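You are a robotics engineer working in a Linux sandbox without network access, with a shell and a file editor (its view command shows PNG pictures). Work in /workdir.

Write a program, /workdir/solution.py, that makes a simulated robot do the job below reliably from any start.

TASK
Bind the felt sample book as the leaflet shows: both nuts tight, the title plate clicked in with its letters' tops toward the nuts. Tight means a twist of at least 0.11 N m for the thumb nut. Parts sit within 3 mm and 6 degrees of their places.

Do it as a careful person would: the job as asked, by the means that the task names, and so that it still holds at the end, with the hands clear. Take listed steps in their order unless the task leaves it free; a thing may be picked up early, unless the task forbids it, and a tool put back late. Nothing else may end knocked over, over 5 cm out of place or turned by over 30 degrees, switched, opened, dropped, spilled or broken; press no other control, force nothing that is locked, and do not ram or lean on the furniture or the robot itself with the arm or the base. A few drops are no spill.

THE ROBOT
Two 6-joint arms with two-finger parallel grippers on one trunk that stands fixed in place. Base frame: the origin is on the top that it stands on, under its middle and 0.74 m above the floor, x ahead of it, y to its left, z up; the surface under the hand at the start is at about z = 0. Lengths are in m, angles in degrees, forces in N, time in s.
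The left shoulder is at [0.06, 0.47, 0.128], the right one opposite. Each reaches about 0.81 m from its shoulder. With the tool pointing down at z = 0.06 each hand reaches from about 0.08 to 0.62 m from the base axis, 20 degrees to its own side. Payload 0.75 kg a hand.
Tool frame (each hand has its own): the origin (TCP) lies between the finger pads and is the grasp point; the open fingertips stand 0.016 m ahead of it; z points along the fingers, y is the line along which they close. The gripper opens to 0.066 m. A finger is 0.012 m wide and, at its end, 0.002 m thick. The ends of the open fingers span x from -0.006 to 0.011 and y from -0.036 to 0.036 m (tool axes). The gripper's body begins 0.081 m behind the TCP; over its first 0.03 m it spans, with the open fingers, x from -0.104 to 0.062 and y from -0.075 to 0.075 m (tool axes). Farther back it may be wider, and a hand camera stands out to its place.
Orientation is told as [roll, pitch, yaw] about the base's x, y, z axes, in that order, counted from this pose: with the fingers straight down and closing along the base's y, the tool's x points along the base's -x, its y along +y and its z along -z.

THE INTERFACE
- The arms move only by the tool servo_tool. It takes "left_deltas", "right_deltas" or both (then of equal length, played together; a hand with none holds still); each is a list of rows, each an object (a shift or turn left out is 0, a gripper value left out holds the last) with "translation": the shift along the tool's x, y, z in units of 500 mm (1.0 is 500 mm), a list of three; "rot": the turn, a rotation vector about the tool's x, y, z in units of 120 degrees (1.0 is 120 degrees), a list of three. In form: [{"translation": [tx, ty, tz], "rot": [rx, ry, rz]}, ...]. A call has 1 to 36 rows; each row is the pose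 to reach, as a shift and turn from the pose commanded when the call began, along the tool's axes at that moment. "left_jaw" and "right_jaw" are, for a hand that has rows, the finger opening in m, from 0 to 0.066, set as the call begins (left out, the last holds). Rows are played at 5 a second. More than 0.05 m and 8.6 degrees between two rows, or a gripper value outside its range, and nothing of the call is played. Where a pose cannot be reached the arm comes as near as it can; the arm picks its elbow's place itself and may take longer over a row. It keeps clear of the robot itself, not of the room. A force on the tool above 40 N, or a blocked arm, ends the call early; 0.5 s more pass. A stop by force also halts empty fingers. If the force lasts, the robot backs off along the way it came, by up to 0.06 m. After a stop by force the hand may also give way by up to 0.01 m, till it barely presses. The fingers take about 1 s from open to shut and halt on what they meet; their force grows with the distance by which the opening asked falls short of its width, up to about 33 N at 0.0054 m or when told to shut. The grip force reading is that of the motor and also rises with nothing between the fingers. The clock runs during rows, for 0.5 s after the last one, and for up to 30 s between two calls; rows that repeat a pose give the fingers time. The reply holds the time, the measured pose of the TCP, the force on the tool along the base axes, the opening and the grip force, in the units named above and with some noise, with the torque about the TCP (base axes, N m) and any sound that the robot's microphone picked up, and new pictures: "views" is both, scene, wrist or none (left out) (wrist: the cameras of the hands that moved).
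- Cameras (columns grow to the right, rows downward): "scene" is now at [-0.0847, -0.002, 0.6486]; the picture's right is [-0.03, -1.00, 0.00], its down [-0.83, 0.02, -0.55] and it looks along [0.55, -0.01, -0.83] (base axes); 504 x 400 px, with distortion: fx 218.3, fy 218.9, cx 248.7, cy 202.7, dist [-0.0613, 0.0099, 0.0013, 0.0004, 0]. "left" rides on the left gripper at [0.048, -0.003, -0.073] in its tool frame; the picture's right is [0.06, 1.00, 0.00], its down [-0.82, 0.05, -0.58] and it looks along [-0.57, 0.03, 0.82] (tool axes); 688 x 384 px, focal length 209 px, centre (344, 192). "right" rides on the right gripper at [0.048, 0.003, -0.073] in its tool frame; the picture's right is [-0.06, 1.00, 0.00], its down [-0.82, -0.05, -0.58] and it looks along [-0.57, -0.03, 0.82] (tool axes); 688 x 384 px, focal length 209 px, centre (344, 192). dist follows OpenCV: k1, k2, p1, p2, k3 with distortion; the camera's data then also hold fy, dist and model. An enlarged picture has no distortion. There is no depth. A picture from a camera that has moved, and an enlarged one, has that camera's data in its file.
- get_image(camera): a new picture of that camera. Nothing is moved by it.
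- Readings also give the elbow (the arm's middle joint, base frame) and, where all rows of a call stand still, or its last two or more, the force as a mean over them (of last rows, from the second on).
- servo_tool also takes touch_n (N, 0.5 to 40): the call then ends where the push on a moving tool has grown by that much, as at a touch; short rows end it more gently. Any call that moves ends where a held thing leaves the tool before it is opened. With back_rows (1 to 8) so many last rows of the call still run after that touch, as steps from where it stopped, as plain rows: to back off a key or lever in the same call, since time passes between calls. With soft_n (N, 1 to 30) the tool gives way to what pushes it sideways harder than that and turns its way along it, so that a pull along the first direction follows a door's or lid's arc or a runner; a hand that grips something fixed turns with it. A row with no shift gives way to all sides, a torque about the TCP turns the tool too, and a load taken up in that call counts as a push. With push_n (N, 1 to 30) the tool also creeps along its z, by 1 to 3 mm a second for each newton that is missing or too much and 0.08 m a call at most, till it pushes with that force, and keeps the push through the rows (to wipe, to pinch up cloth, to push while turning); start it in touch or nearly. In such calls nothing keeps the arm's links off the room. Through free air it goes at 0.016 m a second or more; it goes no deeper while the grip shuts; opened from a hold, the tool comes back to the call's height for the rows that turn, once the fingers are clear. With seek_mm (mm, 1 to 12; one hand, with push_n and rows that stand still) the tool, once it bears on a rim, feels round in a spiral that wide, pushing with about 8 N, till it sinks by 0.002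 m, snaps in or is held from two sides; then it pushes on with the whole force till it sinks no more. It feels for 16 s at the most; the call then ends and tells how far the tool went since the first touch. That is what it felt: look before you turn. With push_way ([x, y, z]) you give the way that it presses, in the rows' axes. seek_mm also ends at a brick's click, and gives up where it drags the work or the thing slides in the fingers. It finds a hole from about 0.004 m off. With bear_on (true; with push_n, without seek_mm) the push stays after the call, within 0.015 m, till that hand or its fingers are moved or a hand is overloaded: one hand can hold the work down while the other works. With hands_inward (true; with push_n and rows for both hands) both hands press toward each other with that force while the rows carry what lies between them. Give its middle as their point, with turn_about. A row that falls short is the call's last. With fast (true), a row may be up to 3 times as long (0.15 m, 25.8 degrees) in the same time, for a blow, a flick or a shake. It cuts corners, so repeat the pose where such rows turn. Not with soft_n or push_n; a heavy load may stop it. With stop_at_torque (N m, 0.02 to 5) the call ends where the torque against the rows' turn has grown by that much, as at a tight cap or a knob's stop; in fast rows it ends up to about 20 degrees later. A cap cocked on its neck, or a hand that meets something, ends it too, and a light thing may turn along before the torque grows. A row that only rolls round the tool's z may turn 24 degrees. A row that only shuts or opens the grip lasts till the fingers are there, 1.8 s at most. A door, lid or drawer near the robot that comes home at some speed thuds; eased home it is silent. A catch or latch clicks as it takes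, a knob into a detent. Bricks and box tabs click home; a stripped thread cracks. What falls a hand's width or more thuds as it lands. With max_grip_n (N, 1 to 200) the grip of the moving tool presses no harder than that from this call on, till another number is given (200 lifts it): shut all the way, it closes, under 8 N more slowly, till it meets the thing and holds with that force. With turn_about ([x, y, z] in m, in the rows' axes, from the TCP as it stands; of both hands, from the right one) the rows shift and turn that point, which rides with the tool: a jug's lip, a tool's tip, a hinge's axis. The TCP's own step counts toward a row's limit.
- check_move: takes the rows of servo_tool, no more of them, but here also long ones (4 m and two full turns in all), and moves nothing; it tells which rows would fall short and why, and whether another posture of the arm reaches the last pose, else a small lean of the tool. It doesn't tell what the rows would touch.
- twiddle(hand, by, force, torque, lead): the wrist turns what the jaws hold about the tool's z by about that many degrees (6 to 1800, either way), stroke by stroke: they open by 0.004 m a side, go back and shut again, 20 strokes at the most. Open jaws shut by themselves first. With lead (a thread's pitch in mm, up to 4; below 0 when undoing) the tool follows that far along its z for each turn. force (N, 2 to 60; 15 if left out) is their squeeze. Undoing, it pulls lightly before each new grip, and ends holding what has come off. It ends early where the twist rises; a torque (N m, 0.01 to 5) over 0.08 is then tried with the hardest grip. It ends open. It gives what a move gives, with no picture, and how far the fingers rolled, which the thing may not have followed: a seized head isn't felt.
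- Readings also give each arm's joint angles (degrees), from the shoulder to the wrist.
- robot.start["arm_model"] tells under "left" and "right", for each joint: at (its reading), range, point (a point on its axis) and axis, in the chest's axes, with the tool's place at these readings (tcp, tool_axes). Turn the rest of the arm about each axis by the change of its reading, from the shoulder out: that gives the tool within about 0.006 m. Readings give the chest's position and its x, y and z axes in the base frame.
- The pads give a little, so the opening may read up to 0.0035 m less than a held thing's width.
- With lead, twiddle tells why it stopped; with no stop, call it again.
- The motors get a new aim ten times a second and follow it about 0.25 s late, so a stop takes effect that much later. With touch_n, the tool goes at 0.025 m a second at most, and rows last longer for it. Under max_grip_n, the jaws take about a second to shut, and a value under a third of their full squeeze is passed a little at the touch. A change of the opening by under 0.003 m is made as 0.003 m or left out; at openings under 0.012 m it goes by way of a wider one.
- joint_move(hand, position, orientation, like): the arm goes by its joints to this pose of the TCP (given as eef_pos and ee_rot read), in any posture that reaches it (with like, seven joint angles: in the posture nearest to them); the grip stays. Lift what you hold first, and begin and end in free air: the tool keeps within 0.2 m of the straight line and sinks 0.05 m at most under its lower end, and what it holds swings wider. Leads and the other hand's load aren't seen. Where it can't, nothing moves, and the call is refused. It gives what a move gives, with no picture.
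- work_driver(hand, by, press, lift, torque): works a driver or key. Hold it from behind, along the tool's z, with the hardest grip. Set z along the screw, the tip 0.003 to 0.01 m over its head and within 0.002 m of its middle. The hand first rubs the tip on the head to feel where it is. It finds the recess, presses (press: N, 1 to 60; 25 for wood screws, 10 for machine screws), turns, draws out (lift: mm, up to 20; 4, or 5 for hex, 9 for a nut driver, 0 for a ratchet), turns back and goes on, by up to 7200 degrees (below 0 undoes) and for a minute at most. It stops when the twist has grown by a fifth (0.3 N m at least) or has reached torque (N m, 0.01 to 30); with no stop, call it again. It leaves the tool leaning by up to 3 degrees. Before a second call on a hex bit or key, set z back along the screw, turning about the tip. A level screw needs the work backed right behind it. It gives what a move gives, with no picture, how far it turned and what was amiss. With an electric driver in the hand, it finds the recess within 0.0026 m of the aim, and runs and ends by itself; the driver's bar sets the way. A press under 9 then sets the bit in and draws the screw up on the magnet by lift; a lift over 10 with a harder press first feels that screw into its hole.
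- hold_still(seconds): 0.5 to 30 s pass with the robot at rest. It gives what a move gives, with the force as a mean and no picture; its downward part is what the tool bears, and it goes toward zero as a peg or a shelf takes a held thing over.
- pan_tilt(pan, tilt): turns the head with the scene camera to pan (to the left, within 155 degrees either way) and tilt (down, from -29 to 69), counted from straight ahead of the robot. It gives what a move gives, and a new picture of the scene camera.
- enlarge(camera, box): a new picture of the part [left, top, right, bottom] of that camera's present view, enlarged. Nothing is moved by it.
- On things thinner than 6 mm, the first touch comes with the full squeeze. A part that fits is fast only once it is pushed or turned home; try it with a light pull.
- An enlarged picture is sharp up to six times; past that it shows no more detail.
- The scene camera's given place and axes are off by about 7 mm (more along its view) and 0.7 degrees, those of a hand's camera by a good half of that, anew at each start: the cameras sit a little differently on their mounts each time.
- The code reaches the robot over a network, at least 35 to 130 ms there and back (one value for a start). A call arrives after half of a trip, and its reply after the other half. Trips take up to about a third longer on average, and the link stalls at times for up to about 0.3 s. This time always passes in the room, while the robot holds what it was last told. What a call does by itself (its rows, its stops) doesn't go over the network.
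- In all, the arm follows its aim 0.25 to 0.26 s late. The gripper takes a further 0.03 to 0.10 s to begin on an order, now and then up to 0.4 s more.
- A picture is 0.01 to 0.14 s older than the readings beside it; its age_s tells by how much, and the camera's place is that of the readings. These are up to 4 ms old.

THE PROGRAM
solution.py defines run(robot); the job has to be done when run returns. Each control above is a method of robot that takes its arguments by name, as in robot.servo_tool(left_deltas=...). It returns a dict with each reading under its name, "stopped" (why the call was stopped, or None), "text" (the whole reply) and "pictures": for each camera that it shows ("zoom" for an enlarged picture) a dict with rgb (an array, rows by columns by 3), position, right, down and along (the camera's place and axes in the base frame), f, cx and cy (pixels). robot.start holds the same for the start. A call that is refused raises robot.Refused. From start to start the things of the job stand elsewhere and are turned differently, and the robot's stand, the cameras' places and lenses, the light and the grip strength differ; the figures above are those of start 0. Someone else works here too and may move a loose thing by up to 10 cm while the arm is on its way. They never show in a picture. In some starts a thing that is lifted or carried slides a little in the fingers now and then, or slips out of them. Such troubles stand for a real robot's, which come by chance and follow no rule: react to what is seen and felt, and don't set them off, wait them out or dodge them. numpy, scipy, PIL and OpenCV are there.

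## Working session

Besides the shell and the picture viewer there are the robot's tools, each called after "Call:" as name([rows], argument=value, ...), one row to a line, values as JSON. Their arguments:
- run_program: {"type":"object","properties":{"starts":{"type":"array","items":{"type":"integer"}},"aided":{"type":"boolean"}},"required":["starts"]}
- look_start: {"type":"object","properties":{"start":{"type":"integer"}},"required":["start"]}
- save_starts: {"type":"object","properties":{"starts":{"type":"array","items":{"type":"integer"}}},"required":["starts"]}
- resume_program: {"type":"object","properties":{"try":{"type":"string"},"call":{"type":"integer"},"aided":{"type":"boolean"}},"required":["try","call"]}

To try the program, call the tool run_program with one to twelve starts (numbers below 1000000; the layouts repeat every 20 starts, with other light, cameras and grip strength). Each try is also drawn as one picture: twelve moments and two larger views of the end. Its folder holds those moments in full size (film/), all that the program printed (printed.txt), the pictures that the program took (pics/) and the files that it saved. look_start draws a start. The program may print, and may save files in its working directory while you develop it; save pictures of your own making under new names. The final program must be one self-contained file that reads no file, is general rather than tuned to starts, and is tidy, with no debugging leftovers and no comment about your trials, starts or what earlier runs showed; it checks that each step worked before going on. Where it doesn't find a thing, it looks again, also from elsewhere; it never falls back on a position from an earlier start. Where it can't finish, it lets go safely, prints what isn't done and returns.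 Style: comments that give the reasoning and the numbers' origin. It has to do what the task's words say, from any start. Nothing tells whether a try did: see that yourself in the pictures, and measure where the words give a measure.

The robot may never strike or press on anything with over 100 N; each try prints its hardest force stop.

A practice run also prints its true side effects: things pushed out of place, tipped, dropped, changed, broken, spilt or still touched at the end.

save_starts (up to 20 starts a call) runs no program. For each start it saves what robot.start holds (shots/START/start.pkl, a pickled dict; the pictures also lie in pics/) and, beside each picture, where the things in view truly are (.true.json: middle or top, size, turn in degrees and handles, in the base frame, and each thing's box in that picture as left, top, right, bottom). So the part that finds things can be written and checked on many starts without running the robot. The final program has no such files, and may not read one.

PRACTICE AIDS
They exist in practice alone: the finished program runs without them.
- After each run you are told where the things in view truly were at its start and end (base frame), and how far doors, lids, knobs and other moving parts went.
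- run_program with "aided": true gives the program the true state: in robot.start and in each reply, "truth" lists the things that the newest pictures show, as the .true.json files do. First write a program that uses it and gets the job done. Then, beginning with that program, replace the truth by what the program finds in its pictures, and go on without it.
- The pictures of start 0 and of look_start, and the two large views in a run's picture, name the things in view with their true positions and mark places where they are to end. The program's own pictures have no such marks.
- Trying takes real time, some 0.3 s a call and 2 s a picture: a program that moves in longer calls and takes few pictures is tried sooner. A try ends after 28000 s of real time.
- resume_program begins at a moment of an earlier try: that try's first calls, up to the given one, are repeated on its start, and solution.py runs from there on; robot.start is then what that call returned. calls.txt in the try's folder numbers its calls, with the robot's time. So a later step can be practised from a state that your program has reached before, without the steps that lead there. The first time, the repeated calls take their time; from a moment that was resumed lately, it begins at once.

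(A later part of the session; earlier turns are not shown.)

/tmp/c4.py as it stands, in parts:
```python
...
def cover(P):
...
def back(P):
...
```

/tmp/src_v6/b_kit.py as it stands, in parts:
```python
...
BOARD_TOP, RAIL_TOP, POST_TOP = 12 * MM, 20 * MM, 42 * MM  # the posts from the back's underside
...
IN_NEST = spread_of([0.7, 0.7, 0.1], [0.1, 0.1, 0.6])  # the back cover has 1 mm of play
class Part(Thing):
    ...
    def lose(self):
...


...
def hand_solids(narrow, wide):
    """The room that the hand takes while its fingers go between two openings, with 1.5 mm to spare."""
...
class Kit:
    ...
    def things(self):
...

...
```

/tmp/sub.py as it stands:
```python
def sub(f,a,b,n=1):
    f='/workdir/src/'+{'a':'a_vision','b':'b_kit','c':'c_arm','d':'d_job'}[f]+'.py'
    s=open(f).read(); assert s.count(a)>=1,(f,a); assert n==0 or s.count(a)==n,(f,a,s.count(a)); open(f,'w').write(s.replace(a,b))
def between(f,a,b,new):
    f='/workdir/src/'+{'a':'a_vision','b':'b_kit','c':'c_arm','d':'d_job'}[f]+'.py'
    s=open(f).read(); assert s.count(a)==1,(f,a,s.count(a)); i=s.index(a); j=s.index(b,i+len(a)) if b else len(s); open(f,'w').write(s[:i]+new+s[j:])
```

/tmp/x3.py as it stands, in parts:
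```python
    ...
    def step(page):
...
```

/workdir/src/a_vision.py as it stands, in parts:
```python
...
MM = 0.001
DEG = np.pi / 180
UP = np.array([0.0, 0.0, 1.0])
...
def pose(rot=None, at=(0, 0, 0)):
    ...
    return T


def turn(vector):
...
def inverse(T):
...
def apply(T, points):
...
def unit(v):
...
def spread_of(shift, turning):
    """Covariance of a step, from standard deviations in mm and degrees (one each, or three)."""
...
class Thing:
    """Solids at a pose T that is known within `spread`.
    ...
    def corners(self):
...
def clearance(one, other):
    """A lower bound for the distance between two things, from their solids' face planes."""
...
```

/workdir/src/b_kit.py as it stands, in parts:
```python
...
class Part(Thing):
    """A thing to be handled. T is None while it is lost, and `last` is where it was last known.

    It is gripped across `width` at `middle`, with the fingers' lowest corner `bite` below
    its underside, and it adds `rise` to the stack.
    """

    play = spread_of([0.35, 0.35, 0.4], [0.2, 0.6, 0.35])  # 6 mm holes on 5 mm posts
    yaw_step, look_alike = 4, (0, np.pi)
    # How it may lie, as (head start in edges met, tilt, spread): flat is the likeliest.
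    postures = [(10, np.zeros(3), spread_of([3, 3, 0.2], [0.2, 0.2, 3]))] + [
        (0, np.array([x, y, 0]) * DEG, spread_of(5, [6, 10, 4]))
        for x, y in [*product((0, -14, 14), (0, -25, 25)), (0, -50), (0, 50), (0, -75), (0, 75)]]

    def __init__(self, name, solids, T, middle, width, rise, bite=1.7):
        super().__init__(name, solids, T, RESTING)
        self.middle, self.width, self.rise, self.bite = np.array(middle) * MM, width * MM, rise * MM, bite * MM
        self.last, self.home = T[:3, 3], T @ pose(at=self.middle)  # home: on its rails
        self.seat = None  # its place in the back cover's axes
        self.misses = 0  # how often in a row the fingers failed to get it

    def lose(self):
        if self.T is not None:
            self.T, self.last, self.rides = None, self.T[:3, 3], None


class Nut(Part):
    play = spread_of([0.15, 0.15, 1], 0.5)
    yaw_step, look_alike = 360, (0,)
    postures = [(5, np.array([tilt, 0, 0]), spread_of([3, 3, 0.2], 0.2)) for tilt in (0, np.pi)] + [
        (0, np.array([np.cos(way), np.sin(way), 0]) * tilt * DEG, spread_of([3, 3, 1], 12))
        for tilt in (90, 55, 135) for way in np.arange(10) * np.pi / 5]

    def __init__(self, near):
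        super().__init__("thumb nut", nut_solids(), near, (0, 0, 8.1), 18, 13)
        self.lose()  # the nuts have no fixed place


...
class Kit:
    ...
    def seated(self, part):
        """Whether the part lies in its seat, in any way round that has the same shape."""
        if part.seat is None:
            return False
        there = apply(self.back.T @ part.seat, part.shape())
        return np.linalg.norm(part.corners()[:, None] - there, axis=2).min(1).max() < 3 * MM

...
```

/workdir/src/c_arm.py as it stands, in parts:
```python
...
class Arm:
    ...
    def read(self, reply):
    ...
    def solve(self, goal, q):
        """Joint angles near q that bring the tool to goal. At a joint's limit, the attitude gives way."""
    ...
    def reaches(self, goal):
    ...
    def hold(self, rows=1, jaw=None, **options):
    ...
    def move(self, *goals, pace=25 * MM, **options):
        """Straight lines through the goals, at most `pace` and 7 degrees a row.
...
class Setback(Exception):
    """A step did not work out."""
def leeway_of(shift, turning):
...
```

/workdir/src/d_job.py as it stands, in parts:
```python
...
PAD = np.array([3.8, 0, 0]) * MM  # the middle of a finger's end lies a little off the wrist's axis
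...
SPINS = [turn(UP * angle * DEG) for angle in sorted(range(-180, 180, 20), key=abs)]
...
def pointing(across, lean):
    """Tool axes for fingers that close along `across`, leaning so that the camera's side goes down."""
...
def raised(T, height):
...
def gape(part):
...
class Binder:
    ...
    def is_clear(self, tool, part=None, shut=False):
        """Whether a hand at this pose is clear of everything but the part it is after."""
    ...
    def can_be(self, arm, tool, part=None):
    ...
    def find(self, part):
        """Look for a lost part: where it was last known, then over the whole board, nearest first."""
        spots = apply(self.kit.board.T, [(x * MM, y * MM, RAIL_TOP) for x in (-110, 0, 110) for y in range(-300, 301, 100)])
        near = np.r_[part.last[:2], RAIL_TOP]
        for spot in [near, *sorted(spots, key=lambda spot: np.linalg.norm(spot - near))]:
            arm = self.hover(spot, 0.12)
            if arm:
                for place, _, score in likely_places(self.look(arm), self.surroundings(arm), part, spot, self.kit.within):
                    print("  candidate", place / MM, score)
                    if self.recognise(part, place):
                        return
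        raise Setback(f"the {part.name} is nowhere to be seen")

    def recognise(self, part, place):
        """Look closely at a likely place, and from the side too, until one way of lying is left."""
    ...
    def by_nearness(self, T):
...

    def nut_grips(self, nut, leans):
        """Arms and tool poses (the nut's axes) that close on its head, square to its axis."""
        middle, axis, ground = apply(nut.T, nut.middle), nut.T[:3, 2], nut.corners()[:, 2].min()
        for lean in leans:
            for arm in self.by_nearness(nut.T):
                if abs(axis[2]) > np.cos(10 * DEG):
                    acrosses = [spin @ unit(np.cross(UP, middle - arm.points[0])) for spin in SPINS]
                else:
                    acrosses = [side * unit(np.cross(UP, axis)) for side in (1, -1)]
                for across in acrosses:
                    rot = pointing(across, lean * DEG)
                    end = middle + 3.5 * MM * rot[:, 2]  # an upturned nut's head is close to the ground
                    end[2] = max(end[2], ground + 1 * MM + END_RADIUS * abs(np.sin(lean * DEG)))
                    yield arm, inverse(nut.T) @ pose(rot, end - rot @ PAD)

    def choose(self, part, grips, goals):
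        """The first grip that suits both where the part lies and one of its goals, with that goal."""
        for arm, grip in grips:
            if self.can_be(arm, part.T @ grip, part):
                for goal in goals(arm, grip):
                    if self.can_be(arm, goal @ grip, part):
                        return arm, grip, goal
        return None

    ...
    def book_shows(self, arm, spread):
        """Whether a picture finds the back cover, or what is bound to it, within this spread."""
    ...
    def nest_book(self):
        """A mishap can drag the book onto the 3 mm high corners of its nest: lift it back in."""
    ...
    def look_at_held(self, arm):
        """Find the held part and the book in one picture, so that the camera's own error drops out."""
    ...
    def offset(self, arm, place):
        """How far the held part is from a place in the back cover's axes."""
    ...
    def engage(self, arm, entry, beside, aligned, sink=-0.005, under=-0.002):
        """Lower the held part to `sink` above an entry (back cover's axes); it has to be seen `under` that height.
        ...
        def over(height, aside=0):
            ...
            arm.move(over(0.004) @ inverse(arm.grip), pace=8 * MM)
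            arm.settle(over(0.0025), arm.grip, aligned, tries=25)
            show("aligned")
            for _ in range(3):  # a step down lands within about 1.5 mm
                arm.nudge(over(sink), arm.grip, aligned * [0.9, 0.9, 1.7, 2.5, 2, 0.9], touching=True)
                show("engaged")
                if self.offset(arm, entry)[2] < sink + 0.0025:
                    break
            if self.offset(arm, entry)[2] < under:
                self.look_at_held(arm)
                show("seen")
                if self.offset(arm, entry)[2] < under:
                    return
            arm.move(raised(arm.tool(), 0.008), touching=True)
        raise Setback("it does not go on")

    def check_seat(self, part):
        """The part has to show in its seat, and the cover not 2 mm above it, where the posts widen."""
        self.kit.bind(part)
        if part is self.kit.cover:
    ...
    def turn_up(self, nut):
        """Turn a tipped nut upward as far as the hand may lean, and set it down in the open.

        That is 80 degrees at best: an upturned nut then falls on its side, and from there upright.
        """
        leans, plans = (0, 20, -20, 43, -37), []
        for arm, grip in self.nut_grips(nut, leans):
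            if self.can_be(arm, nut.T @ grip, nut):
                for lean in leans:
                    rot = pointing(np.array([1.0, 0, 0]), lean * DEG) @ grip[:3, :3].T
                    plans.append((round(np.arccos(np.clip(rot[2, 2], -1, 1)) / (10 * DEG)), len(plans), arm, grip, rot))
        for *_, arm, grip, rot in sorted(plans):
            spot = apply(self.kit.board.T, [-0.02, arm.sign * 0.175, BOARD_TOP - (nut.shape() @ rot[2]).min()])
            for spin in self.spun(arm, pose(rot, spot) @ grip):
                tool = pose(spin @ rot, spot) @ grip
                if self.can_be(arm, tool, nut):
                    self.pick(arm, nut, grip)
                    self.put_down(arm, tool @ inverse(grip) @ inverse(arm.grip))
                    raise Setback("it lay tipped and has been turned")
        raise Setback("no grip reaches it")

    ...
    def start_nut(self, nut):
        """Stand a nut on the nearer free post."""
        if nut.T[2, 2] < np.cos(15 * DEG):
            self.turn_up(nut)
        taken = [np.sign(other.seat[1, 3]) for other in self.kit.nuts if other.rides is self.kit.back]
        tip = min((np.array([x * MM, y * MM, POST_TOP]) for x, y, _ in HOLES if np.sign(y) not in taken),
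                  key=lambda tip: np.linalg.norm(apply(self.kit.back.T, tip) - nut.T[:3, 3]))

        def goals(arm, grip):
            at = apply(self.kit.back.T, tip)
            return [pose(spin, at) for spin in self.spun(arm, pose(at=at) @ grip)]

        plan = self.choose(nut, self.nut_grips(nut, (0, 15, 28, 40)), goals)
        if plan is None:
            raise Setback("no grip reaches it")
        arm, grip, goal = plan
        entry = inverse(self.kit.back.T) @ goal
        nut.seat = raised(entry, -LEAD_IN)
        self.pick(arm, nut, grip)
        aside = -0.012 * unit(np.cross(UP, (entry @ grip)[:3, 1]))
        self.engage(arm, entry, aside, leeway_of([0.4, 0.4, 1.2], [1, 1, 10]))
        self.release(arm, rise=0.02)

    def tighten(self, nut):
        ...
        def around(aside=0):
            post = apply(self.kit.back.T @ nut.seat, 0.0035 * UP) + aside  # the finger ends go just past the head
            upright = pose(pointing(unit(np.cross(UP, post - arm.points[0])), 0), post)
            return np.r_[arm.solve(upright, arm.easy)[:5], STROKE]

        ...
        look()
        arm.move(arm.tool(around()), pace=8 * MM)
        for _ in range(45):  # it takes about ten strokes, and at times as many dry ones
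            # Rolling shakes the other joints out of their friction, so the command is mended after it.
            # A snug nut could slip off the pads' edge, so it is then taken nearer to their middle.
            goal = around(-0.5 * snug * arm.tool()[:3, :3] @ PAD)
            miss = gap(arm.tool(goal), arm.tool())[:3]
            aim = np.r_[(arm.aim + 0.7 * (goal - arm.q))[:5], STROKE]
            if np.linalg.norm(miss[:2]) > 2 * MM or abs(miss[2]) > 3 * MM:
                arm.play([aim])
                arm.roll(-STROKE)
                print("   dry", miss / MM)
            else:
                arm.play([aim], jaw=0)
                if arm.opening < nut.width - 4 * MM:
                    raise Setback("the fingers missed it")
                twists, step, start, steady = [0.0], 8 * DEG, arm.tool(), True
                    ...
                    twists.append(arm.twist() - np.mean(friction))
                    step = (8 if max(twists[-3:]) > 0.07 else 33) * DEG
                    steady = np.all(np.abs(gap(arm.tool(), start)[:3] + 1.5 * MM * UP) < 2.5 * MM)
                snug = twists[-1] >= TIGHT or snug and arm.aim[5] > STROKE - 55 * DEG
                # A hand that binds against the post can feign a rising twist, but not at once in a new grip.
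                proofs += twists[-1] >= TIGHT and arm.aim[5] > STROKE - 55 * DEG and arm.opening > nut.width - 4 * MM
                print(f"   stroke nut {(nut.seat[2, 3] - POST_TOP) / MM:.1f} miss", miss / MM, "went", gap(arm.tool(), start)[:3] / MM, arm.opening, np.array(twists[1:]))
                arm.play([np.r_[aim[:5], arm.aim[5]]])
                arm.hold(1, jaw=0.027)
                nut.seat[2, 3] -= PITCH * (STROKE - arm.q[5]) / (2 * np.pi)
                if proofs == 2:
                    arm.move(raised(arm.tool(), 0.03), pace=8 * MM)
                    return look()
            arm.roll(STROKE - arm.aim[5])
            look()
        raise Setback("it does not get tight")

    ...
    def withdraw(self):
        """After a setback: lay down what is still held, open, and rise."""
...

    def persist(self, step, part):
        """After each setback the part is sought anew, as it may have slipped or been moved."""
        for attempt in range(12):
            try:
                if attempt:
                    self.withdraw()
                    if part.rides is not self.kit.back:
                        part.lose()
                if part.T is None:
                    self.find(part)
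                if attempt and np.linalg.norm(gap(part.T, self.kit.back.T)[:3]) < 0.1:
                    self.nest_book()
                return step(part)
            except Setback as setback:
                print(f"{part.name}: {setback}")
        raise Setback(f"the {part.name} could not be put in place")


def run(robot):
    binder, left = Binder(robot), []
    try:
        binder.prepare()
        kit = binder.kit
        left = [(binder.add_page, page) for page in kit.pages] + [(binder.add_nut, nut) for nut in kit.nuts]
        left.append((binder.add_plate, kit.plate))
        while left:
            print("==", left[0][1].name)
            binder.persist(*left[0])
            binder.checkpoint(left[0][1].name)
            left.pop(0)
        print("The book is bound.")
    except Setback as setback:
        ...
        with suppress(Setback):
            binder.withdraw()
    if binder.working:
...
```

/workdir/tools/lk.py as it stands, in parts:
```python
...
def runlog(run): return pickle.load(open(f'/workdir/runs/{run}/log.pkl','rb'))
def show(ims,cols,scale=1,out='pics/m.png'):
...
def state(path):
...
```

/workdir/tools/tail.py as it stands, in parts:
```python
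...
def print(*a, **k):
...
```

```bash
cd /workdir; sed -n '/== thumb nut/,$p' runs/049_start111/trace.txt | cut -c1-200 | tail -62
```

```text
   back moved [ 0.34 -0.22 -0.01  0.01 -0.   -0.11] grip [-1.02 -0.23  0.77 -0.06 -1.44  0.03]
   beside [ 6.38 13.08  4.02  1.08 -0.38  0.14] [0.7, 2.7, -1.1]
   aligned [-0.39  0.11  3.56 -0.43  1.65 -4.46] [-3.8, -7.5, -3.5]
   engaged [-0.34 -0.75 -3.98 -1.52  1.14 -1.19] [-5.1, -10.6, -2.6]
  look 94 call 770 right blur 0.6 met 0.49 of 334 back cover:0/0 thumb nut:0/0 thumb nut:36/41
   back moved [ 0.78 -0.37  0.01  0.01  0.01  0.1 ] grip [-1.22  0.04 -0.48 -0.1  -1.26 -0.04]
   seen [-0.68  0.27 -3.42 -0.33  0.6  -1.29] [-5.1, -10.6, -2.6]
  look 95 call 773 right blur 0.7 met 0.89 of 445 back cover:0/0 thumb nut:0/0 thumb nut:51/59
  lies True 0.80 [-0.11  0.09  1.01 -0.08 -0.27  0.  ]
CHECKPOINT 773 nut on
  look 96 call 776 left blur 0.9 met 0.96 of 443 back cover:0/0 thumb nut:0/0 thumb nut:36/47
  look 97 call 779 left blur 0.5 met 0.73 of 461 back cover:36/53 thumb nut:7/17 thumb nut:37/51
  look 98 call 782 left blur 0.5 met 0.90 of 461 back cover:18/39 thumb nut:19/28 thumb nut:38/47
  look 99 call 785 left blur 0.4 met 0.75 of 456 back cover:22/36 thumb nut:42/57 thumb nut:42/45
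   friction [-0.03 -0.02  0.01 -0.    0.01 -0.02] [ 0.53  0.08 -0.02  0.34  0.02  0.1 ]
  look 100 call 787 left blur 0.4 met 0.95 of 438 back cover:0/0 thumb nut:0/0 thumb nut:39/47
   stroke nut -2.6 miss [-1.53 -0.46 -0.72] went [ 0.38  0.07 -0.62] 0.0156 [0.07 0.06 0.02 0.01 0.05 0.02 0.04 0.04 0.07]
  look 101 call 802 left blur 0.5 met 0.97 of 433 back cover:0/0 thumb nut:0/0 thumb nut:53/56
   stroke nut -3.2 miss [ 0.13 -1.53 -0.57] went [ 0.31 -0.93 -0.49] 0.0156 [0.05 0.02 0.04 0.02 0.07 0.06 0.06 0.03 0.05]
  look 102 call 816 left blur 0.4 met 0.82 of 446 back cover:0/0 thumb nut:0/0 thumb nut:41/55
   stroke nut -4.1 miss [-1.44 -0.38 -2.25] went [ 0.29 -0.1  -1.3 ] 0.0156 [0.04 0.05 0.04 0.07 0.02 0.04 0.05 0.04 0.09 0.06 0.06 0.05 0.03 0.01]
  look 103 call 835 left blur 0.4 met 0.92 of 430 back cover:0/0 thumb nut:0/0 thumb nut:40/52
   stroke nut -4.5 miss [-1.15 -0.13 -2.12] went [ 0.53  3.13 -0.14] 0.0156 [ 0.05  0.08  0.02 -0.    0.04  0.11]
  look 104 call 846 left blur 0.3 met 0.92 of 439 back cover:0/0 thumb nut:0/0 thumb nut:40/54
   stroke nut -4.8 miss [ 0.3  -1.17 -2.5 ] went [ 1.41 -1.24 -1.02] 0.0156 [-0.03  0.08  0.03  0.02  0.04 -0.01  0.05  0.04  0.04  0.02 -0.    0.05]
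  look 105 call 863 left blur 0.3 met 0.95 of 441 back cover:0/0 thumb nut:0/0 thumb nut:42/57
   stroke nut -5.5 miss [-0.5  -1.03 -1.87] went [ 0.47 -0.35 -1.4 ] 0.0168 [0.01 0.01 0.01 0.   0.05 0.02 0.03 0.02 0.  ]
  look 106 call 877 left blur 0.3 met 0.95 of 437 back cover:0/0 thumb nut:0/0 thumb nut:42/57
   stroke nut -6.0 miss [ 0.17 -0.46 -1.68] went [ 1.68  0.33 -1.29] 0.0156 [ 0.05  0.03  0.03  0.03  0.03  0.   -0.   -0.    0.04]
  look 107 call 891 left blur 0.3 met 0.88 of 436 back cover:0/0 thumb nut:0/0 thumb nut:42/55
   stroke nut -6.6 miss [-1.31 -0.64 -1.07] went [ 0.4  -0.12 -1.31] 0.0156 [ 0.06  0.05  0.01 -0.01 -0.    0.03  0.05  0.03  0.03]
  look 108 call 905 left blur 0.3 met 0.93 of 391 back cover:0/0 thumb nut:0/0 thumb nut:35/53
   stroke nut -7.3 miss [ 0.24 -1.38 -0.77] went [ 0.4   0.62 -0.89] 0.0156 [0.03 0.   0.03 0.02 0.08 0.14 0.19]
  look 109 call 917 left blur 0.3 met 0.94 of 440 back cover:0/0 thumb nut:0/0 thumb nut:38/56
   stroke nut -7.5 miss [ 0.67  0.47 -0.56] went [-0.83 -0.53 -0.61] 0.0156 [-0.02  0.19]
  look 110 call 924 left blur 0.3 met 0.95 of 428 back cover:0/0 thumb nut:0/0 thumb nut:37/52
   stroke nut -7.5 miss [ 0.69  0.96 -0.37] went [-0.45  0.08 -0.1 ] 0.0159 [0.28]
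  look 111 call 930 left blur 0.6 met 0.74 of 381 back cover:0/0 thumb nut:0/4 thumb nut:34/45
CHECKPOINT 930 thumb nut
== title plate
  look 112 call 932 left blur 2.8 met 0.89 of 296 back cover:0/0 thumb nut:0/0 thumb nut:0/0
  ink 0.44648305 1.1521311
  look 113 call 934 left blur 0.8 met 0.86 of 265 back cover:14/31 thumb nut:0/0 thumb nut:0/0
  shut 0.0186 [   1.84   -3.13    5.46 1000.  ]
  look 114 call 951 left blur 1.5 met 0.89 of 503 back cover:0/0 title plate:66/66 thumb nut:0/0 thumb nut:85/123
   back moved [-0.59  0.65  0.04 -0.09  0.01 -0.15] grip [ 1.19 -0.13  0.13 -0.15  0.7   0.11]
   beside [ 0.93  0.73 16.21  1.14 -0.42 -0.07] [1.2, -3.3, -1.2]
   aligned [ 1.65  0.69  3.59  0.01 -0.1  -0.01] [0.4, -0.1, -0.3]
   engaged [ 1.39  0.63  0.92  0.13 -0.   -0.34] [-0.8, 0.6, -1.6]
  look 115 call 979 left blur 0.9 met 0.83 of 502 back cover:0/0 title plate:50/71 thumb nut:0/0 thumb nut:83/131
   back moved [ 0.27  0.01  0.04 -0.07  0.02  0.49] grip [ 0.35  0.27 -0.55 -0.51  0.16 -0.55]
   seen [ 0.44 -0.07  1.89  0.31 -0.42 -0.29] [-0.8, 0.6, -1.6]
  look 116 call 982 left blur 0.9 met 0.89 of 543 back cover:0/0 thumb nut:11/18 thumb nut:80/112
  lies True 0.84 [ 0.29 -0.01  0.13  0.01  0.03 -0.25]
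  press 6 [ 0.58  1.27  0.58 -0.24 -0.32 -0.49] [2.2, -6.7, 14.3] None
  press 10 [ 0.59  1.48  0.38 -0.19 -0.34 -0.5 ] [0.7, -1.4, 16.9] None
  press 14 [ 0.8   1.2  -0.43 -0.16 -0.66 -0.6 ] [1.5, -5.8, 22.0] snap
  look 117 call 995 left blur 1.4 met 0.90 of 691 back cover:30/33 thumb nut:42/60 thumb nut:82/110
  lies True 0.81 [ 0.31 -0.6   0.28 -0.02  0.14 -0.4 ]
CHECKPOINT 995 title plate
The book is bound.
real 1525 cpu 64
```

```bash
cd /workdir; sed -n '/== title plate/,$p' runs/049_start107/trace.txt | cut -c1-200 | head -100; grep -n "^board" runs/049_start107/trace.txt
```

```text
== title plate
  look 104 call 773 right blur 3.1 met 0.73 of 294 back cover:0/0 thumb nut:0/0 thumb nut:0/0
title plate: it is not where it was
  look 105 call 778 right blur 1.0 met 0.92 of 332 back cover:0/1 thumb nut:59/61 thumb nut:0/0
  candidate [475.47 -13.76  20.  ] 2.7009637
  look 106 call 780 right blur 1.4 met 0.85 of 280 back cover:0/0 thumb nut:0/0 thumb nut:0/0
  ways [(63, 2), (60, 0), (59, 2), (49, 10), (48, 10), (46, 0), (45, 9), (44, 0)] [475.26 -14.63  18.29]
  look 107 call 782 right blur 2.6 met 0.86 of 279 back cover:0/0 thumb nut:0/0 thumb nut:0/0
  ways [(95, 1), (95, 0), (94, 1), (91, 3), (88, 5), (88, 3), (82, 5), (81, 0)] [475.56 -14.64  18.82]
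  look 108 call 784 right blur 2.8 met 0.67 of 252 back cover:2/2 thumb nut:0/0 thumb nut:0/0
  ways [(122, 0), (120, 0), (119, 0), (114, 0), (111, 0), (107, 2), (107, 0), (104, 0)] [473.73 -13.8   18.88]
  look 109 call 786 right blur 2.8 met 0.91 of 293 back cover:0/0 thumb nut:0/0 thumb nut:0/0
  ink 0.44028193 0.87607646
  look 110 call 788 right blur 1.0 met 0.95 of 211 back cover:0/0 thumb nut:0/0 thumb nut:0/0
  shut 0.0188 [  -0.01    3.14    4.76 1000.  ]
  look 111 call 796 right blur 1.3 met 0.83 of 557 back cover:0/0 title plate:48/65 thumb nut:0/0 thumb nut:92/149
   back moved [-0.16  0.12 -0.02  0.01 -0.01 -0.02] grip [-0.87 -0.03  0.18  0.06 -0.37  0.17]
   beside [-1.92 -0.02 16.34 -0.04  0.13  0.48] [-1.8, -1.3, -1.0]
   aligned [-0.21  0.24  2.41 -0.07  0.3   0.12] [-1.5, -1.6, -1.5]
   engaged [ 0.24  0.17 -1.73 -0.41  0.4  -0.08] [0.6, 1.8, -1.5]
  look 112 call 804 right blur 0.7 met 0.79 of 540 back cover:0/0 title plate:41/58 thumb nut:0/0 thumb nut:99/160
   back moved [-0.08 -0.23 -0.02  0.03 -0.01 -0.05] grip [-0.79 -0.26 -1.14 -0.21  2.73 -0.3 ]
   seen [ 1.01 -0.06 -0.23 -3.08  0.46  0.31] [0.6, 1.8, -1.5]
  look 113 call 807 right blur 0.6 met 0.87 of 537 back cover:0/0 thumb nut:5/6 thumb nut:82/106
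  lies True 0.85 [ 0.06 -0.18 -0.23 -0.03  0.    0.  ]
  press 6 [-0.33 -0.    0.09 -0.01  0.34  0.04] [-0.8, -0.4, 15.6] None
  press 10 [-0.43 -0.13 -0.2  -0.06  0.36  0.05] [-0.3, 0.4, 19.6] None
  press 14 [-0.63 -0.03 -1.   -0.09  0.37  0.06] [1.6, 2.3, 24.9] None
  press 18 [-0.95 -0.38 -1.2  -0.17  0.45  0.16] [-2.2, -2.9, 28.4] None
  press 22 [-0.97 -0.38 -1.4  -0.16  0.49  0.15] [4.4, 8.4, 38.9] None
title plate: it does not click
  look 114 call 824 right blur 1.0 met 0.90 of 498 back cover:4/4 thumb nut:19/27 thumb nut:38/38
  candidate [308.65  -3.77  20.  ] 6.409904
  look 115 call 826 right blur 1.2 met 0.70 of 629 back cover:12/69 thumb nut:53/70 thumb nut:83/117
  ways [(32, 0), (25, 0), (25, 11), (24, 88), (24, 88), (22, 16), (19, 0), (18, 18)] [304.77 -12.62  45.46]
  look 116 call 828 right blur 3.0 met 0.75 of 619 back cover:67/67 thumb nut:50/63 thumb nut:63/92
  ways [(65, 3), (64, 3), (64, 3), (59, 4), (57, 8), (53, 4), (52, 2), (50, 8)] [303.84 -15.1   47.43]
  look 117 call 830 right blur 1.6 met 0.85 of 701 back cover:53/66 thumb nut:49/60 thumb nut:69/93
  look 118 call 832 right blur 1.7 met 0.85 of 784 back cover:69/74 thumb nut:21/39 thumb nut:110/171
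  ink 0.48515782 1.1743362
  look 119 call 834 right blur 0.8 met 0.91 of 525 back cover:0/0 thumb nut:11/11 thumb nut:65/92
  shut 0.0188 [   0.08    3.75    4.64 1000.  ]
  look 120 call 840 right blur 0.8 met 0.89 of 514 back cover:0/0 title plate:65/70 thumb nut:0/0 thumb nut:93/139
   back moved [-0.33 -0.05 -0.   -0.01  0.01  0.26] grip [-0.87  0.07  1.9  -1.73 -0.47  0.28]
   beside [-0.39 -1.14 13.01  0.1   1.82 -0.01] [0.0, 1.6, -0.4]
   aligned [ 0.15 -0.28  2.96 -0.39  0.21 -0.01] [-0.2, 0.3, -1.6]
   engaged [-0.04 -0.7  -0.8  -0.79  0.41  0.11] [3.6, 6.5, 0.2]
  look 121 call 849 right blur 0.7 met 0.85 of 527 back cover:0/0 title plate:49/64 thumb nut:0/0 thumb nut:98/152
   back moved [-0.25 -0.12 -0.   -0.01  0.01 -0.03] grip [-0.37  0.1   0.07 -0.06  0.59  0.06]
   seen [ 0.08 -0.85 -0.65 -1.29  0.38  0.07] [3.6, 6.5, 0.2]
  look 122 call 852 right blur 0.7 met 0.91 of 561 back cover:0/0 thumb nut:8/8 thumb nut:81/112
  lies True 0.83 [-0.13 -0.34  0.04 -0.05 -0.04  0.05]
  press 6 [-0.37  0.4  -0.11 -0.03  0.07 -0.17] [-0.9, 0.0, 13.3] None
  press 10 [-0.47  0.29 -0.5  -0.07  0.09 -0.17] [-1.3, -0.8, 18.4] None
  press 14 [-0.58 -0.06 -0.58 -0.21  0.18 -0.18] [-2.8, -5.3, 21.7] None
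  press 18 [-0.68 -0.08 -0.88 -0.25  0.19 -0.18] [1.1, 1.0, 30.2] None
  press 22 [-0.68 -0.08 -1.09 -0.27  0.21 -0.13] [0.5, 1.8, 34.5] None
title plate: it does not click
  look 123 call 868 right blur 0.9 met 0.88 of 488 back cover:4/4 thumb nut:19/26 thumb nut:40/40
  candidate [308.31  -2.76  20.  ] 6.4524074
  look 124 call 870 right blur 1.2 met 0.73 of 638 back cover:21/68 thumb nut:54/70 thumb nut:79/118
  ways [(49, 15), (42, 11), (35, 11), (34, 0), (25, 1), (24, 17), (24, 89), (23, 18)] [303.1  -21.85  56.9 ]
  look 125 call 872 right blur 2.9 met 0.76 of 555 back cover:7/9 thumb nut:57/67 thumb nut:68/96
  ways [(83, 5), (81, 1), (76, 3), (76, 3), (75, 6), (75, 3), (72, 0), (63, 3)] [302.17 -16.52  49.69]
  look 126 call 874 right blur 1.6 met 0.86 of 687 back cover:57/67 thumb nut:46/58 thumb nut:70/93
  look 127 call 876 right blur 1.6 met 0.77 of 814 back cover:70/78 thumb nut:4/30 thumb nut:111/171
title plate: it is not where it was
  look 128 call 881 right blur 0.7 met 0.87 of 499 back cover:5/5 thumb nut:21/30 thumb nut:39/39
  candidate [308.5   -2.61  20.  ] 6.5425954
  look 129 call 883 right blur 1.1 met 0.79 of 696 back cover:55/66 thumb nut:53/70 thumb nut:82/119
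  ways [(65, 0), (51, 12), (48, 12), (43, 17), (40, 12), (40, 2), (40, 12), (40, 14)] [304.67 -12.72  45.21]
  look 130 call 885 right blur 2.9 met 0.68 of 562 back cover:8/8 thumb nut:49/60 thumb nut:56/95
  ways [(120, 0)] [305.03 -12.95  45.63]
  look 131 call 887 right blur 1.6 met 0.90 of 733 back cover:57/66 thumb nut:47/56 thumb nut:71/96
  look 132 call 889 right blur 1.6 met 0.80 of 781 back cover:48/49 thumb nut:18/46 thumb nut:109/171
  ink 0.4970045 1.2278681
  look 133 call 891 right blur 0.9 met 0.90 of 494 back cover:0/0 thumb nut:11/12 thumb nut:70/97
  shut 0.0188 [   0.22    3.45    3.88 1000.  ]
  look 134 call 898 right blur 0.6 met 0.92 of 505 back cover:0/0 title plate:67/68 thumb nut:0/0 thumb nut:101/140
   back moved [-0.27 -0.02 -0.   -0.   -0.01  0.1 ] grip [ 0.11 -0.11 -0.3  -0.27  0.47  0.29]
   beside [ 1.19  0.08 16.93 -0.6   0.42 -0.27] [-0.8, 0.1, -1.5]
   aligned [ 0.44  0.18  2.08 -0.23  0.51 -0.47] [1.3, 0.9, -0.6]
   engaged [ 0.16  0.89 -1.52 -0.4   0.56 -0.06] [1.2, 1.2, 2.6]
  look 135 call 905 right blur 0.6 met 0.88 of 529 back cover:0/0 title plate:47/52 thumb nut:0/0 thumb nut:104/156
   back moved [ 0.16 -0.11 -0.01 -0.03  0.   -0.02] grip [ 0.07 -0.04 -0.13  0.25 -0.43  0.  ]
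   seen [ 0.09  0.45 -1.11  0.15  0.16 -0.04] [1.2, 1.2, 2.6]
  look 136 call 908 right blur 0.7 met 0.94 of 588 back cover:0/0 thumb nut:5/6 thumb nut:84/108
  lies True 0.83 [-0.01  0.36  0.6   0.03  0.    0.19]
  press 6 [ 0.32  0.4  -0.91 -0.14 -0.05  0.08] [-1.0, -2.2, 14.4] None
  press 10 [ 0.22  0.38 -1.11 -0.18 -0.05  0.09] [-1.2, -2.1, 18.7] None
  press 14 [ 0.4   0.58 -2.01 -0.18 -0.07  0.09] [-0.8, -0.7, 24.0] snap
  look 137 call 924 right blur 1.2 met 0.92 of 646 back cover:0/0 thumb nut:32/48 thumb nut:88/118
  lies True 0.81 [-0.09  0.1   0.01  0.02 -0.    0.35]
CHECKPOINT 924 title plate
The book is bound.
real 1422 cpu 102
1:board [ 0.37 -0.02  0.  ] [0. 0. 0.] 0.7162754
```

```bash
cd /workdir; ls runs/049_start110/state*; cat > /tmp/t.py <<'E'
exec(open('/workdir/tools/lk.py').read())
np.set_printoptions(suppress=True,precision=2,linewidth=200)
f=sorted(glob.glob('runs/049_start110/state*'))[-1]
b=state(f[5:]); kit=b.kit
nut=kit.nuts[1]; print(nut.T, apply(inverse(kit.board.T),nut.T[:3,3])/MM, nut.corners()[:,2].min())
L=runlog('049_start110')
Ts=[l['nuts'][1] for l in L['looks'][-40:] if l['nuts'][1] is not None]
for T in [nut.T]+Ts[::4]:
  nut.T=T; print(T[:3,3]/MM,T[:3,2])
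  for lean in (0,10,20,-10,-20,30,40,-35):
    row=''
    for arm,grip in b.nut_grips(nut,(lean,)):
        tool=nut.T@grip; q=arm.solve(tool,arm.easy); hand=Thing('hand',hand_solids(nut.width,gape(nut)),tool)
        bad=[f'{t.name}:{clearance(hand,t)/MM:.1f}' for t in kit.things() if t is not nut and clearance(hand,t)<=0]
        row+=f" | {arm.side[0]} {'ok' if arm.reaches(tool) else 'e%.0f,w%.0f,r%.0f'%(q[2]/DEG,q[4]/DEG,q[5]/DEG)} {' '.join(bad)}"
    print(lean,row)
E
python /tmp/t.py | head -50
```

```text
runs/049_start110/state0200.pkl
runs/049_start110/state0222.pkl
runs/049_start110/state0243.pkl
runs/049_start110/state0270.pkl
runs/049_start110/state0319.pkl
runs/049_start110/state0378.pkl
runs/049_start110/state0397.pkl
runs/049_start110/state0420.pkl
runs/049_start110/state0469.pkl
runs/049_start110/state0492.pkl
runs/049_start110/state0525.pkl
runs/049_start110/state0544.pkl
runs/049_start110/state0755.pkl
[[-0.68 -0.56  0.48  0.52]
 [-0.59  0.8   0.11 -0.01]
 [-0.44 -0.2  -0.87  0.02]
 [ 0.    0.    0.    1.  ]] [155.04 -44.46  19.1 ] 0.004010606732669881
[517.04  -8.46  19.1 ] [ 0.48  0.11 -0.87]
0  | r e21,w76,r-31 leaflet:-37.0 | r e20,w78,r149 board:-1.2 leaflet:-4.1 | l e20,w75,r60 leaflet:-37.0 | l e20,w77,r-119 board:-1.2 leaflet:-4.1
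10  | r e21,w76,r-33 board:-0.2 leaflet:-12.9 | r e20,w79,r150 leaflet:-20.3 | l e21,w75,r63 board:-0.2 leaflet:-12.9 | l e20,w77,r-121 leaflet:-20.3
20  | r e21,w76,r-36 board:-2.4 leaflet:-0.6 | r e20,w79,r150 leaflet:-34.8 | l e22,w75,r66 board:-2.4 leaflet:-0.6 | l e21,w77,r-122 leaflet:-34.8
-10  | r e21,w76,r-30 leaflet:-60.2 | r e21,w78,r147 board:-3.8 leaflet:-1.0 | l e21,w75,r58 leaflet:-60.2 | l e21,w76,r-117 board:-3.8 leaflet:-1.0
-20  | r e21,w76,r-29 leaflet:-81.7 | r e24,w75,r143 board:-5.5 leaflet:-0.6 | l e22,w75,r58 leaflet:-81.7 | l e22,w75,r-113 board:-5.5 leaflet:-0.6
30  | r ok board:-4.2 | r e21,w79,r150 leaflet:-52.4 | l e24,w74,r71 board:-4.2 | l e23,w76,r-122 leaflet:-52.4
40  | r ok board:-5.5 | r e22,w78,r149 leaflet:-70.7 | l e27,w72,r78 board:-5.5 | l e25,w75,r-122 leaflet:-70.7
-35  | r e22,w76,r-30 leaflet:-90.3 | r ok board:-6.6 title plate:-2.0 | l e25,w74,r57 leaflet:-90.3 | l e26,w73,r-105 board:-6.6 title plate:-2.0
[517.2   -8.69  19.19] [ 0.48  0.1  -0.87]
0  | r e21,w76,r-32 leaflet:-36.4 | r e20,w78,r148 board:-0.5 leaflet:-4.1 | l e20,w75,r59 leaflet:-36.4 | l e20,w77,r-120 board:-0.5 leaflet:-4.1
10  | r e21,w76,r-34 leaflet:-12.1 | r e20,w79,r149 leaflet:-20.3 | l e21,w75,r61 leaflet:-12.1 | l e20,w77,r-122 leaflet:-20.3
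20  | r e21,w76,r-37 board:-1.7 leaflet:-0.4 | r e21,w79,r149 leaflet:-34.1 | l e22,w75,r65 board:-1.7 leaflet:-0.4 | l e21,w76,r-123 leaflet:-34.1
-10  | r e21,w76,r-31 leaflet:-59.6 | r e21,w78,r146 board:-3.1 leaflet:-0.9 | l e21,w75,r57 leaflet:-59.6 | l e21,w76,r-118 board:-3.1 leaflet:-0.9
-20  | r e21,w76,r-30 leaflet:-81.1 | r e23,w76,r142 board:-5.2 leaflet:-0.4 | l e22,w75,r56 leaflet:-81.1 | l e22,w75,r-114 board:-5.2 leaflet:-0.4
30  | r e45,w58,r-46 board:-3.5 | r e21,w79,r149 leaflet:-51.7 | l e24,w73,r70 board:-3.5 | l e23,w76,r-123 leaflet:-51.7
40  | r ok board:-4.8 | r e22,w78,r147 leaflet:-70.1 | l e27,w72,r77 board:-4.8 | l e25,w75,r-123 leaflet:-70.1
-35  | r e22,w76,r-31 leaflet:-88.9 | r ok board:-6.4 title plate:-1.0 | l e25,w74,r56 leaflet:-88.9 | l e26,w73,r-106 board:-6.4 title plate:-1.0
[517.44  -8.49  19.51] [ 0.48  0.11 -0.87]
0  | r e21,w76,r-31 leaflet:-36.8 | r e20,w78,r148 board:-0.6 leaflet:-4.2 | l e20,w75,r60 leaflet:-36.8 | l e20,w77,r-120 board:-0.6 leaflet:-4.2
10  | r e21,w76,r-33 leaflet:-12.6 | r e20,w79,r149 leaflet:-20.4 | l e21,w75,r62 leaflet:-12.6 | l e20,w77,r-121 leaflet:-20.4
20  | r e21,w76,r-36 board:-1.8 leaflet:-0.6 | r e20,w79,r150 leaflet:-34.6 | l e22,w75,r66 board:-1.8 leaflet:-0.6 | l e21,w76,r-122 leaflet:-34.6
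-10  | r e21,w76,r-30 leaflet:-60.0 | r e21,w78,r146 board:-3.1 leaflet:-1.0 | l e21,w75,r58 leaflet:-60.0 | l e21,w76,r-117 board:-3.1 leaflet:-1.0
-20  | r e21,w76,r-30 leaflet:-81.5 | r e23,w76,r143 board:-5.0 leaflet:-0.6 | l e22,w75,r57 leaflet:-81.5 | l e22,w75,r-114 board:-5.0 leaflet:-0.6
30  | r ok board:-3.6 | r e21,w79,r149 leaflet:-52.2 | l e24,w74,r71 board:-3.6 | l e23,w76,r-123 leaflet:-52.2
40  | r ok board:-4.9 | r e22,w78,r148 leaflet:-70.5 | l e27,w72,r77 board:-4.9 | l e25,w75,r-122 leaflet:-70.5
-35  | r e22,w76,r-31 leaflet:-89.6 | r ok board:-6.1 title plate:-1.0 | l e25,w74,r57 leaflet:-89.6 | l e26,w73,r-105 board:-6.1 title plate:-1.0
[517.54  -8.28  19.62] [ 0.48  0.11 -0.87]
0  | r e21,w76,r-31 leaflet:-37.1 | r e20,w78,r149 board:-0.6 leaflet:-4.2 | l e20,w75,r60 leaflet:-37.1 | l e20,w77,r-120 board:-0.6 leaflet:-4.2
10  | r e21,w76,r-33 leaflet:-12.9 | r e20,w78,r150 leaflet:-20.5 | l e21,w75,r62 leaflet:-12.9 | l e20,w77,r-121 leaflet:-20.5
20  | r e21,w76,r-36 board:-1.8 leaflet:-0.7 | r e20,w79,r150 leaflet:-34.8 | l e22,w75,r66 board:-1.8 leaflet:-0.7 | l e21,w77,r-122 leaflet:-34.8
-10  | r e21,w76,r-30 leaflet:-60.3 | r e21,w78,r147 board:-3.2 leaflet:-1.1 | l e21,w75,r58 leaflet:-60.3 | l e21,w76,r-117 board:-3.2 leaflet:-1.1
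-20  | r e21,w76,r-30 leaflet:-81.8 | r e23,w76,r143 board:-4.9 leaflet:-0.7 | l e22,w75,r57 leaflet:-81.8 | l e22,w75,r-113 board:-4.9 leaflet:-0.7
30  | r ok board:-3.6 | r e21,w79,r150 leaflet:-52.4 | l e24,w74,r71 board:-3.6 | l e23,w76,r-122 leaflet:-52.4
40  | r ok board:-4.9 | r e22,w78,r148 leaflet:-70.8 | l e27,w72,r77 board:-4.9 | l e25,w75,r-122 leaflet:-70.8
-35  | r e22,w76,r-30 leaflet:-90.0 | r ok board:-6.0 title plate:-1.1 | l e25,w74,r57 leaflet:-90.0 | l e26,w73,r-105 board:-6.0 title plate:-1.1
[517.54  -8.28  19.62] [ 0.48  0.11 -0.87]
0  | r e21,w76,r-31 leaflet:-37.1 | r e20,w78,r149 board:-0.6 leaflet:-4.2 | l e20,w75,r60 leaflet:-37.1 | l e20,w77,r-120 board:-0.6 leaflet:-4.2
10  | r e21,w76,r-33 leaflet:-12.9 | r e20,w78,r150 leaflet:-20.5 | l e21,w75,r62 leaflet:-12.9 | l e20,w77,r-121 leaflet:-20.5
20  | r e21,w76,r-36 board:-1.8 leaflet:-0.7 | r e20,w79,r150 leaflet:-34.8 | l e22,w75,r66 board:-1.8 leaflet:-0.7 | l e21,w77,r-122 leaflet:-34.8
-10  | r e21,w76,r-30 leaflet:-60.3 | r e21,w78,r147 board:-3.2 leaflet:-1.1 | l e21,w75,r58 leaflet:-60.3 | l e21,w76,r-117 board:-3.2 leaflet:-1.1
-20  | r e21,w76,r-30 leaflet:-81.8 | r e23,w76,r143 board:-4.9 leaflet:-0.7 | l e22,w75,r57 leaflet:-81.8 | l e22,w75,r-113 board:-4.9 leaflet:-0.7
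30  | r ok board:-3.6 | r e21,w79,r150 leaflet:-52.4 | l e24,w74,r71 board:-3.6 | l e23,w76,r-122 leaflet:-52.4
40  | r ok board:-4.9 | r e22,w78,r148 leaflet:-70.8 | l e27,w72,r77 board:-4.9 | l e25,w75,r-122 leaflet:-70.8
-35  | r e22,w76,r-30 leaflet:-90.0 | r ok board:-6.0 title plate:-1.1 | l e25,w74,r57 leaflet:-90.0 | l e26,w73,r-105 board:-6.0 title plate:-1.1
```

```bash
cd /workdir; cat > /tmp/e.py <<'E'
exec(open('/tmp/sub.py').read())
# nut grips at several heights
between('d','    def nut_grips(self, nut, leans):','    def choose(','''    def nut_grips(self, nut, leans):
        """Arms and tool poses (the nut's axes) that close on its head, square to its axis.

        The finger ends go 3.5 mm past its middle, or less deep where the ground is in the way.
        """
        middle, axis = apply(nut.T, nut.middle), nut.T[:3, 2]
        for lean, arm in product(leans, self.by_nearness(nut.T)):
            if abs(axis[2]) > np.cos(10 * DEG):
                acrosses = [spin @ unit(np.cross(UP, middle - arm.points[0])) for spin in SPINS]
            else:
                acrosses = [side * unit(np.cross(UP, axis)) for side in (1, -1)]
            for across in acrosses:
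                rot = pointing(across, lean * DEG)
                tool = pose(rot, middle + rot @ (3.5 * MM * UP - PAD))
                heights = (raised(tool, height) for height in np.arange(0, 6.5, 1.5) * MM)
                tool = next((T for T in heights if self.is_clear(raised(T, -0.5 * MM), nut)), None)
                if tool is not None and arm.reaches(tool):
                    yield arm, inverse(nut.T) @ tool

''')
sub('d','''        leans, plans = (0, 20, -20, 43, -37), []
        for arm, grip in self.nut_grips(nut, leans):
            if self.can_be(arm, nut.T @ grip, nut):
                for lean in leans:
                    rot = pointing(np.array([1.0, 0, 0]), lean * DEG) @ grip[:3, :3].T
                    plans.append((round(np.arccos(np.clip(rot[2, 2], -1, 1)) / (10 * DEG)), len(plans), arm, grip, rot))
''','''        leans, plans = (0, 20, -20, 33, 43, -37), []
        for (arm, grip), lean in product(self.nut_grips(nut, leans), leans):
            rot = pointing(np.array([1.0, 0, 0]), lean * DEG) @ grip[:3, :3].T
            plans.append((round(np.arccos(np.clip(rot[2, 2], -1, 1)) / (10 * DEG)), len(plans), arm, grip, rot))
''')
# a nut on a post is never picked again
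sub('b','''    play = spread_of([0.35, 0.35, 0.4], [0.2, 0.6, 0.35])  # 6 mm holes on 5 mm posts
''','''    play = spread_of([0.35, 0.35, 0.4], [0.2, 0.6, 0.35])  # 6 mm holes on 5 mm posts
    near_seat = 3 * MM
''')
sub('b','''    play = spread_of([0.15, 0.15, 1], 0.5)
''','''    play = spread_of([0.15, 0.15, 1], 0.5)
    near_seat = 8 * MM  # beside the post it would lie farther off; on it, it must never be lifted
''')
sub('b','.min(1).max() < 3 * MM','.min(1).max() < part.near_seat')
sub('d','''            if self.offset(arm, entry)[2] < under:
                self.look_at_held(arm)
                show("seen")
                if self.offset(arm, entry)[2] < under:
                    return
            arm.move(raised(arm.tool(), 0.008), touching=True)
''','''            if self.offset(arm, entry)[2] < under:
                self.look_at_held(arm)
                show("seen")
                if self.offset(arm, entry)[2] < under:
                    return
            touched = arm.tool()
            arm.move(raised(touched, 0.008), touching=True)
            if arm.held in self.kit.nuts and not self.book_shows(arm, IN_NEST):
                show("bitten")
                return arm.move(touched, pace=4 * MM, touching=True)  # it has bitten after all, and lifts the book
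''')
sub('d','self.engage(arm, entry, aside, leeway_of([0.4, 0.4, 1.2], [1, 1, 10]))','self.engage(arm, entry, aside, leeway_of([0.4, 0.4, 1.2], [1, 1, 10]), under=-0.0007)')
sub('d','''            post = apply(self.kit.back.T @ nut.seat, 0.0035 * UP) + aside  # the finger ends go just past the head
''','''            # The finger ends go just past the head, but stay above the plate's frame, which they sweep over.
            post = apply(self.kit.back.T @ nut.seat, 0.0035 * UP) + aside
            post[2] = max(post[2], self.kit.cover.corners()[:, 2].max() + 0.0035)
''')
sub('d','or abs(miss[2]) > 3 * MM:','or not -3 * MM < miss[2] < 1.7 * MM:')
sub('d','arm.hold(1, jaw=0.027)','arm.hold(1, jaw=0.026)')
# searches
sub('d','''        near = np.r_[part.last[:2], RAIL_TOP]
''','''        near, tried = np.r_[part.last[:2], RAIL_TOP], []
''')
sub('d','''                    if self.recognise(part, place):
                        return
''','''                    if all(np.linalg.norm(place - other) > 0.02 for other in tried):
                        tried.append(place)
                        if self.recognise(part, place):
                            return
''')
between('d','    def persist(self, step, part):','def run(','''    def persist(self, step, part):
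        """After each setback the part is sought anew, as it may have slipped or been moved."""
        setbacks = 0
        while setbacks < 12:
            try:
                if setbacks:
                    self.withdraw()
                    if part.rides is not self.kit.back:
                        part.lose()
                if part.T is None:
                    self.find(part)
                if setbacks:
                    self.nest_book()
                return step(part)
            except Setback as setback:
                print(f"{part.name}: {setback}")
                setbacks += 1 if part.T is not None else 6  # a vain search is repeated only once
        raise Setback(f"the {part.name} could not be put in place")


''')
E
python /tmp/e.py; cat > /tmp/t.py <<'E'
exec(open('/workdir/tools/lk.py').read())
np.set_printoptions(suppress=True,precision=2,linewidth=200)
b=state('049_start110/state0755.pkl'); kit=b.kit
nut=kit.nuts[1]
L=runlog('049_start110')
Ts=[l['nuts'][1] for l in L['looks'][-40:] if l['nuts'][1] is not None]
def pick(arm,part,grip): print('pick',arm.side,arm.solve(part.T@grip,arm.easy)/DEG, ((part.T@grip)[:3,3]-apply(part.T,part.middle))/MM,np.arccos(-(part.T@grip)[2,2])/DEG); arm.grip=inverse(grip)
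def put(arm,tool): print('   put',arm.solve(tool,arm.easy)/DEG, np.arccos((tool@arm.grip)[2,2])/DEG, tool[:3,3]/MM)
b.pick=pick; b.put_down=put
for T in [nut.T]+Ts[::4]+[pose(turn(r),np.array(pos)*MM) for pos,r in (([339.5,-140,26.2],[np.pi,0,0]),([355,-123,21.5],[np.pi/2,0,0]),([355,-123,21.5],[-np.pi/2,0,0]))]:
  nut.T=T; t=time.time()
  try: b.turn_up(nut)
  except Setback as s: print('   ',s, time.time()-t)
E
python /tmp/t.py
```

```text
    no grip reaches it 0.07733559608459473
    no grip reaches it 0.07754254341125488
    no grip reaches it 0.07598590850830078
    no grip reaches it 0.08266925811767578
    no grip reaches it 0.08191919326782227
pick right [  66.09   16.04  121.69  -72.3    36.95 -111.14] [5.09 0.87 3.03] 42.99999999999999
   put [ 50.63  53.27  50.4   -3.17 113.56   0.69] 100.00000000000003 [ 339.36 -142.13   16.83]
    it lay tipped and has been turned 1.6829819679260254
pick right [ 34.96  18.42 117.29  63.74  37.85 109.16] [0.   5.17 0.03] 42.99999999999999
   put [ 50.57  54.4   48.37  -3.02 114.46   0.44] 9.999999999999792 [ 341.69 -139.36   15.97]
    it lay tipped and has been turned 0.1931135654449463
pick left [ 55.94  45.17  67.33  39.97  36.85 -59.1 ] [ 0.   -5.17  1.53] 42.99999999999999
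   put [ 42.18  41.08  73.62  -0.27 102.49   0.65] 9.999999999999792 [342.73 210.32  16.23]
    it lay tipped and has been turned 0.18261265754699707
```

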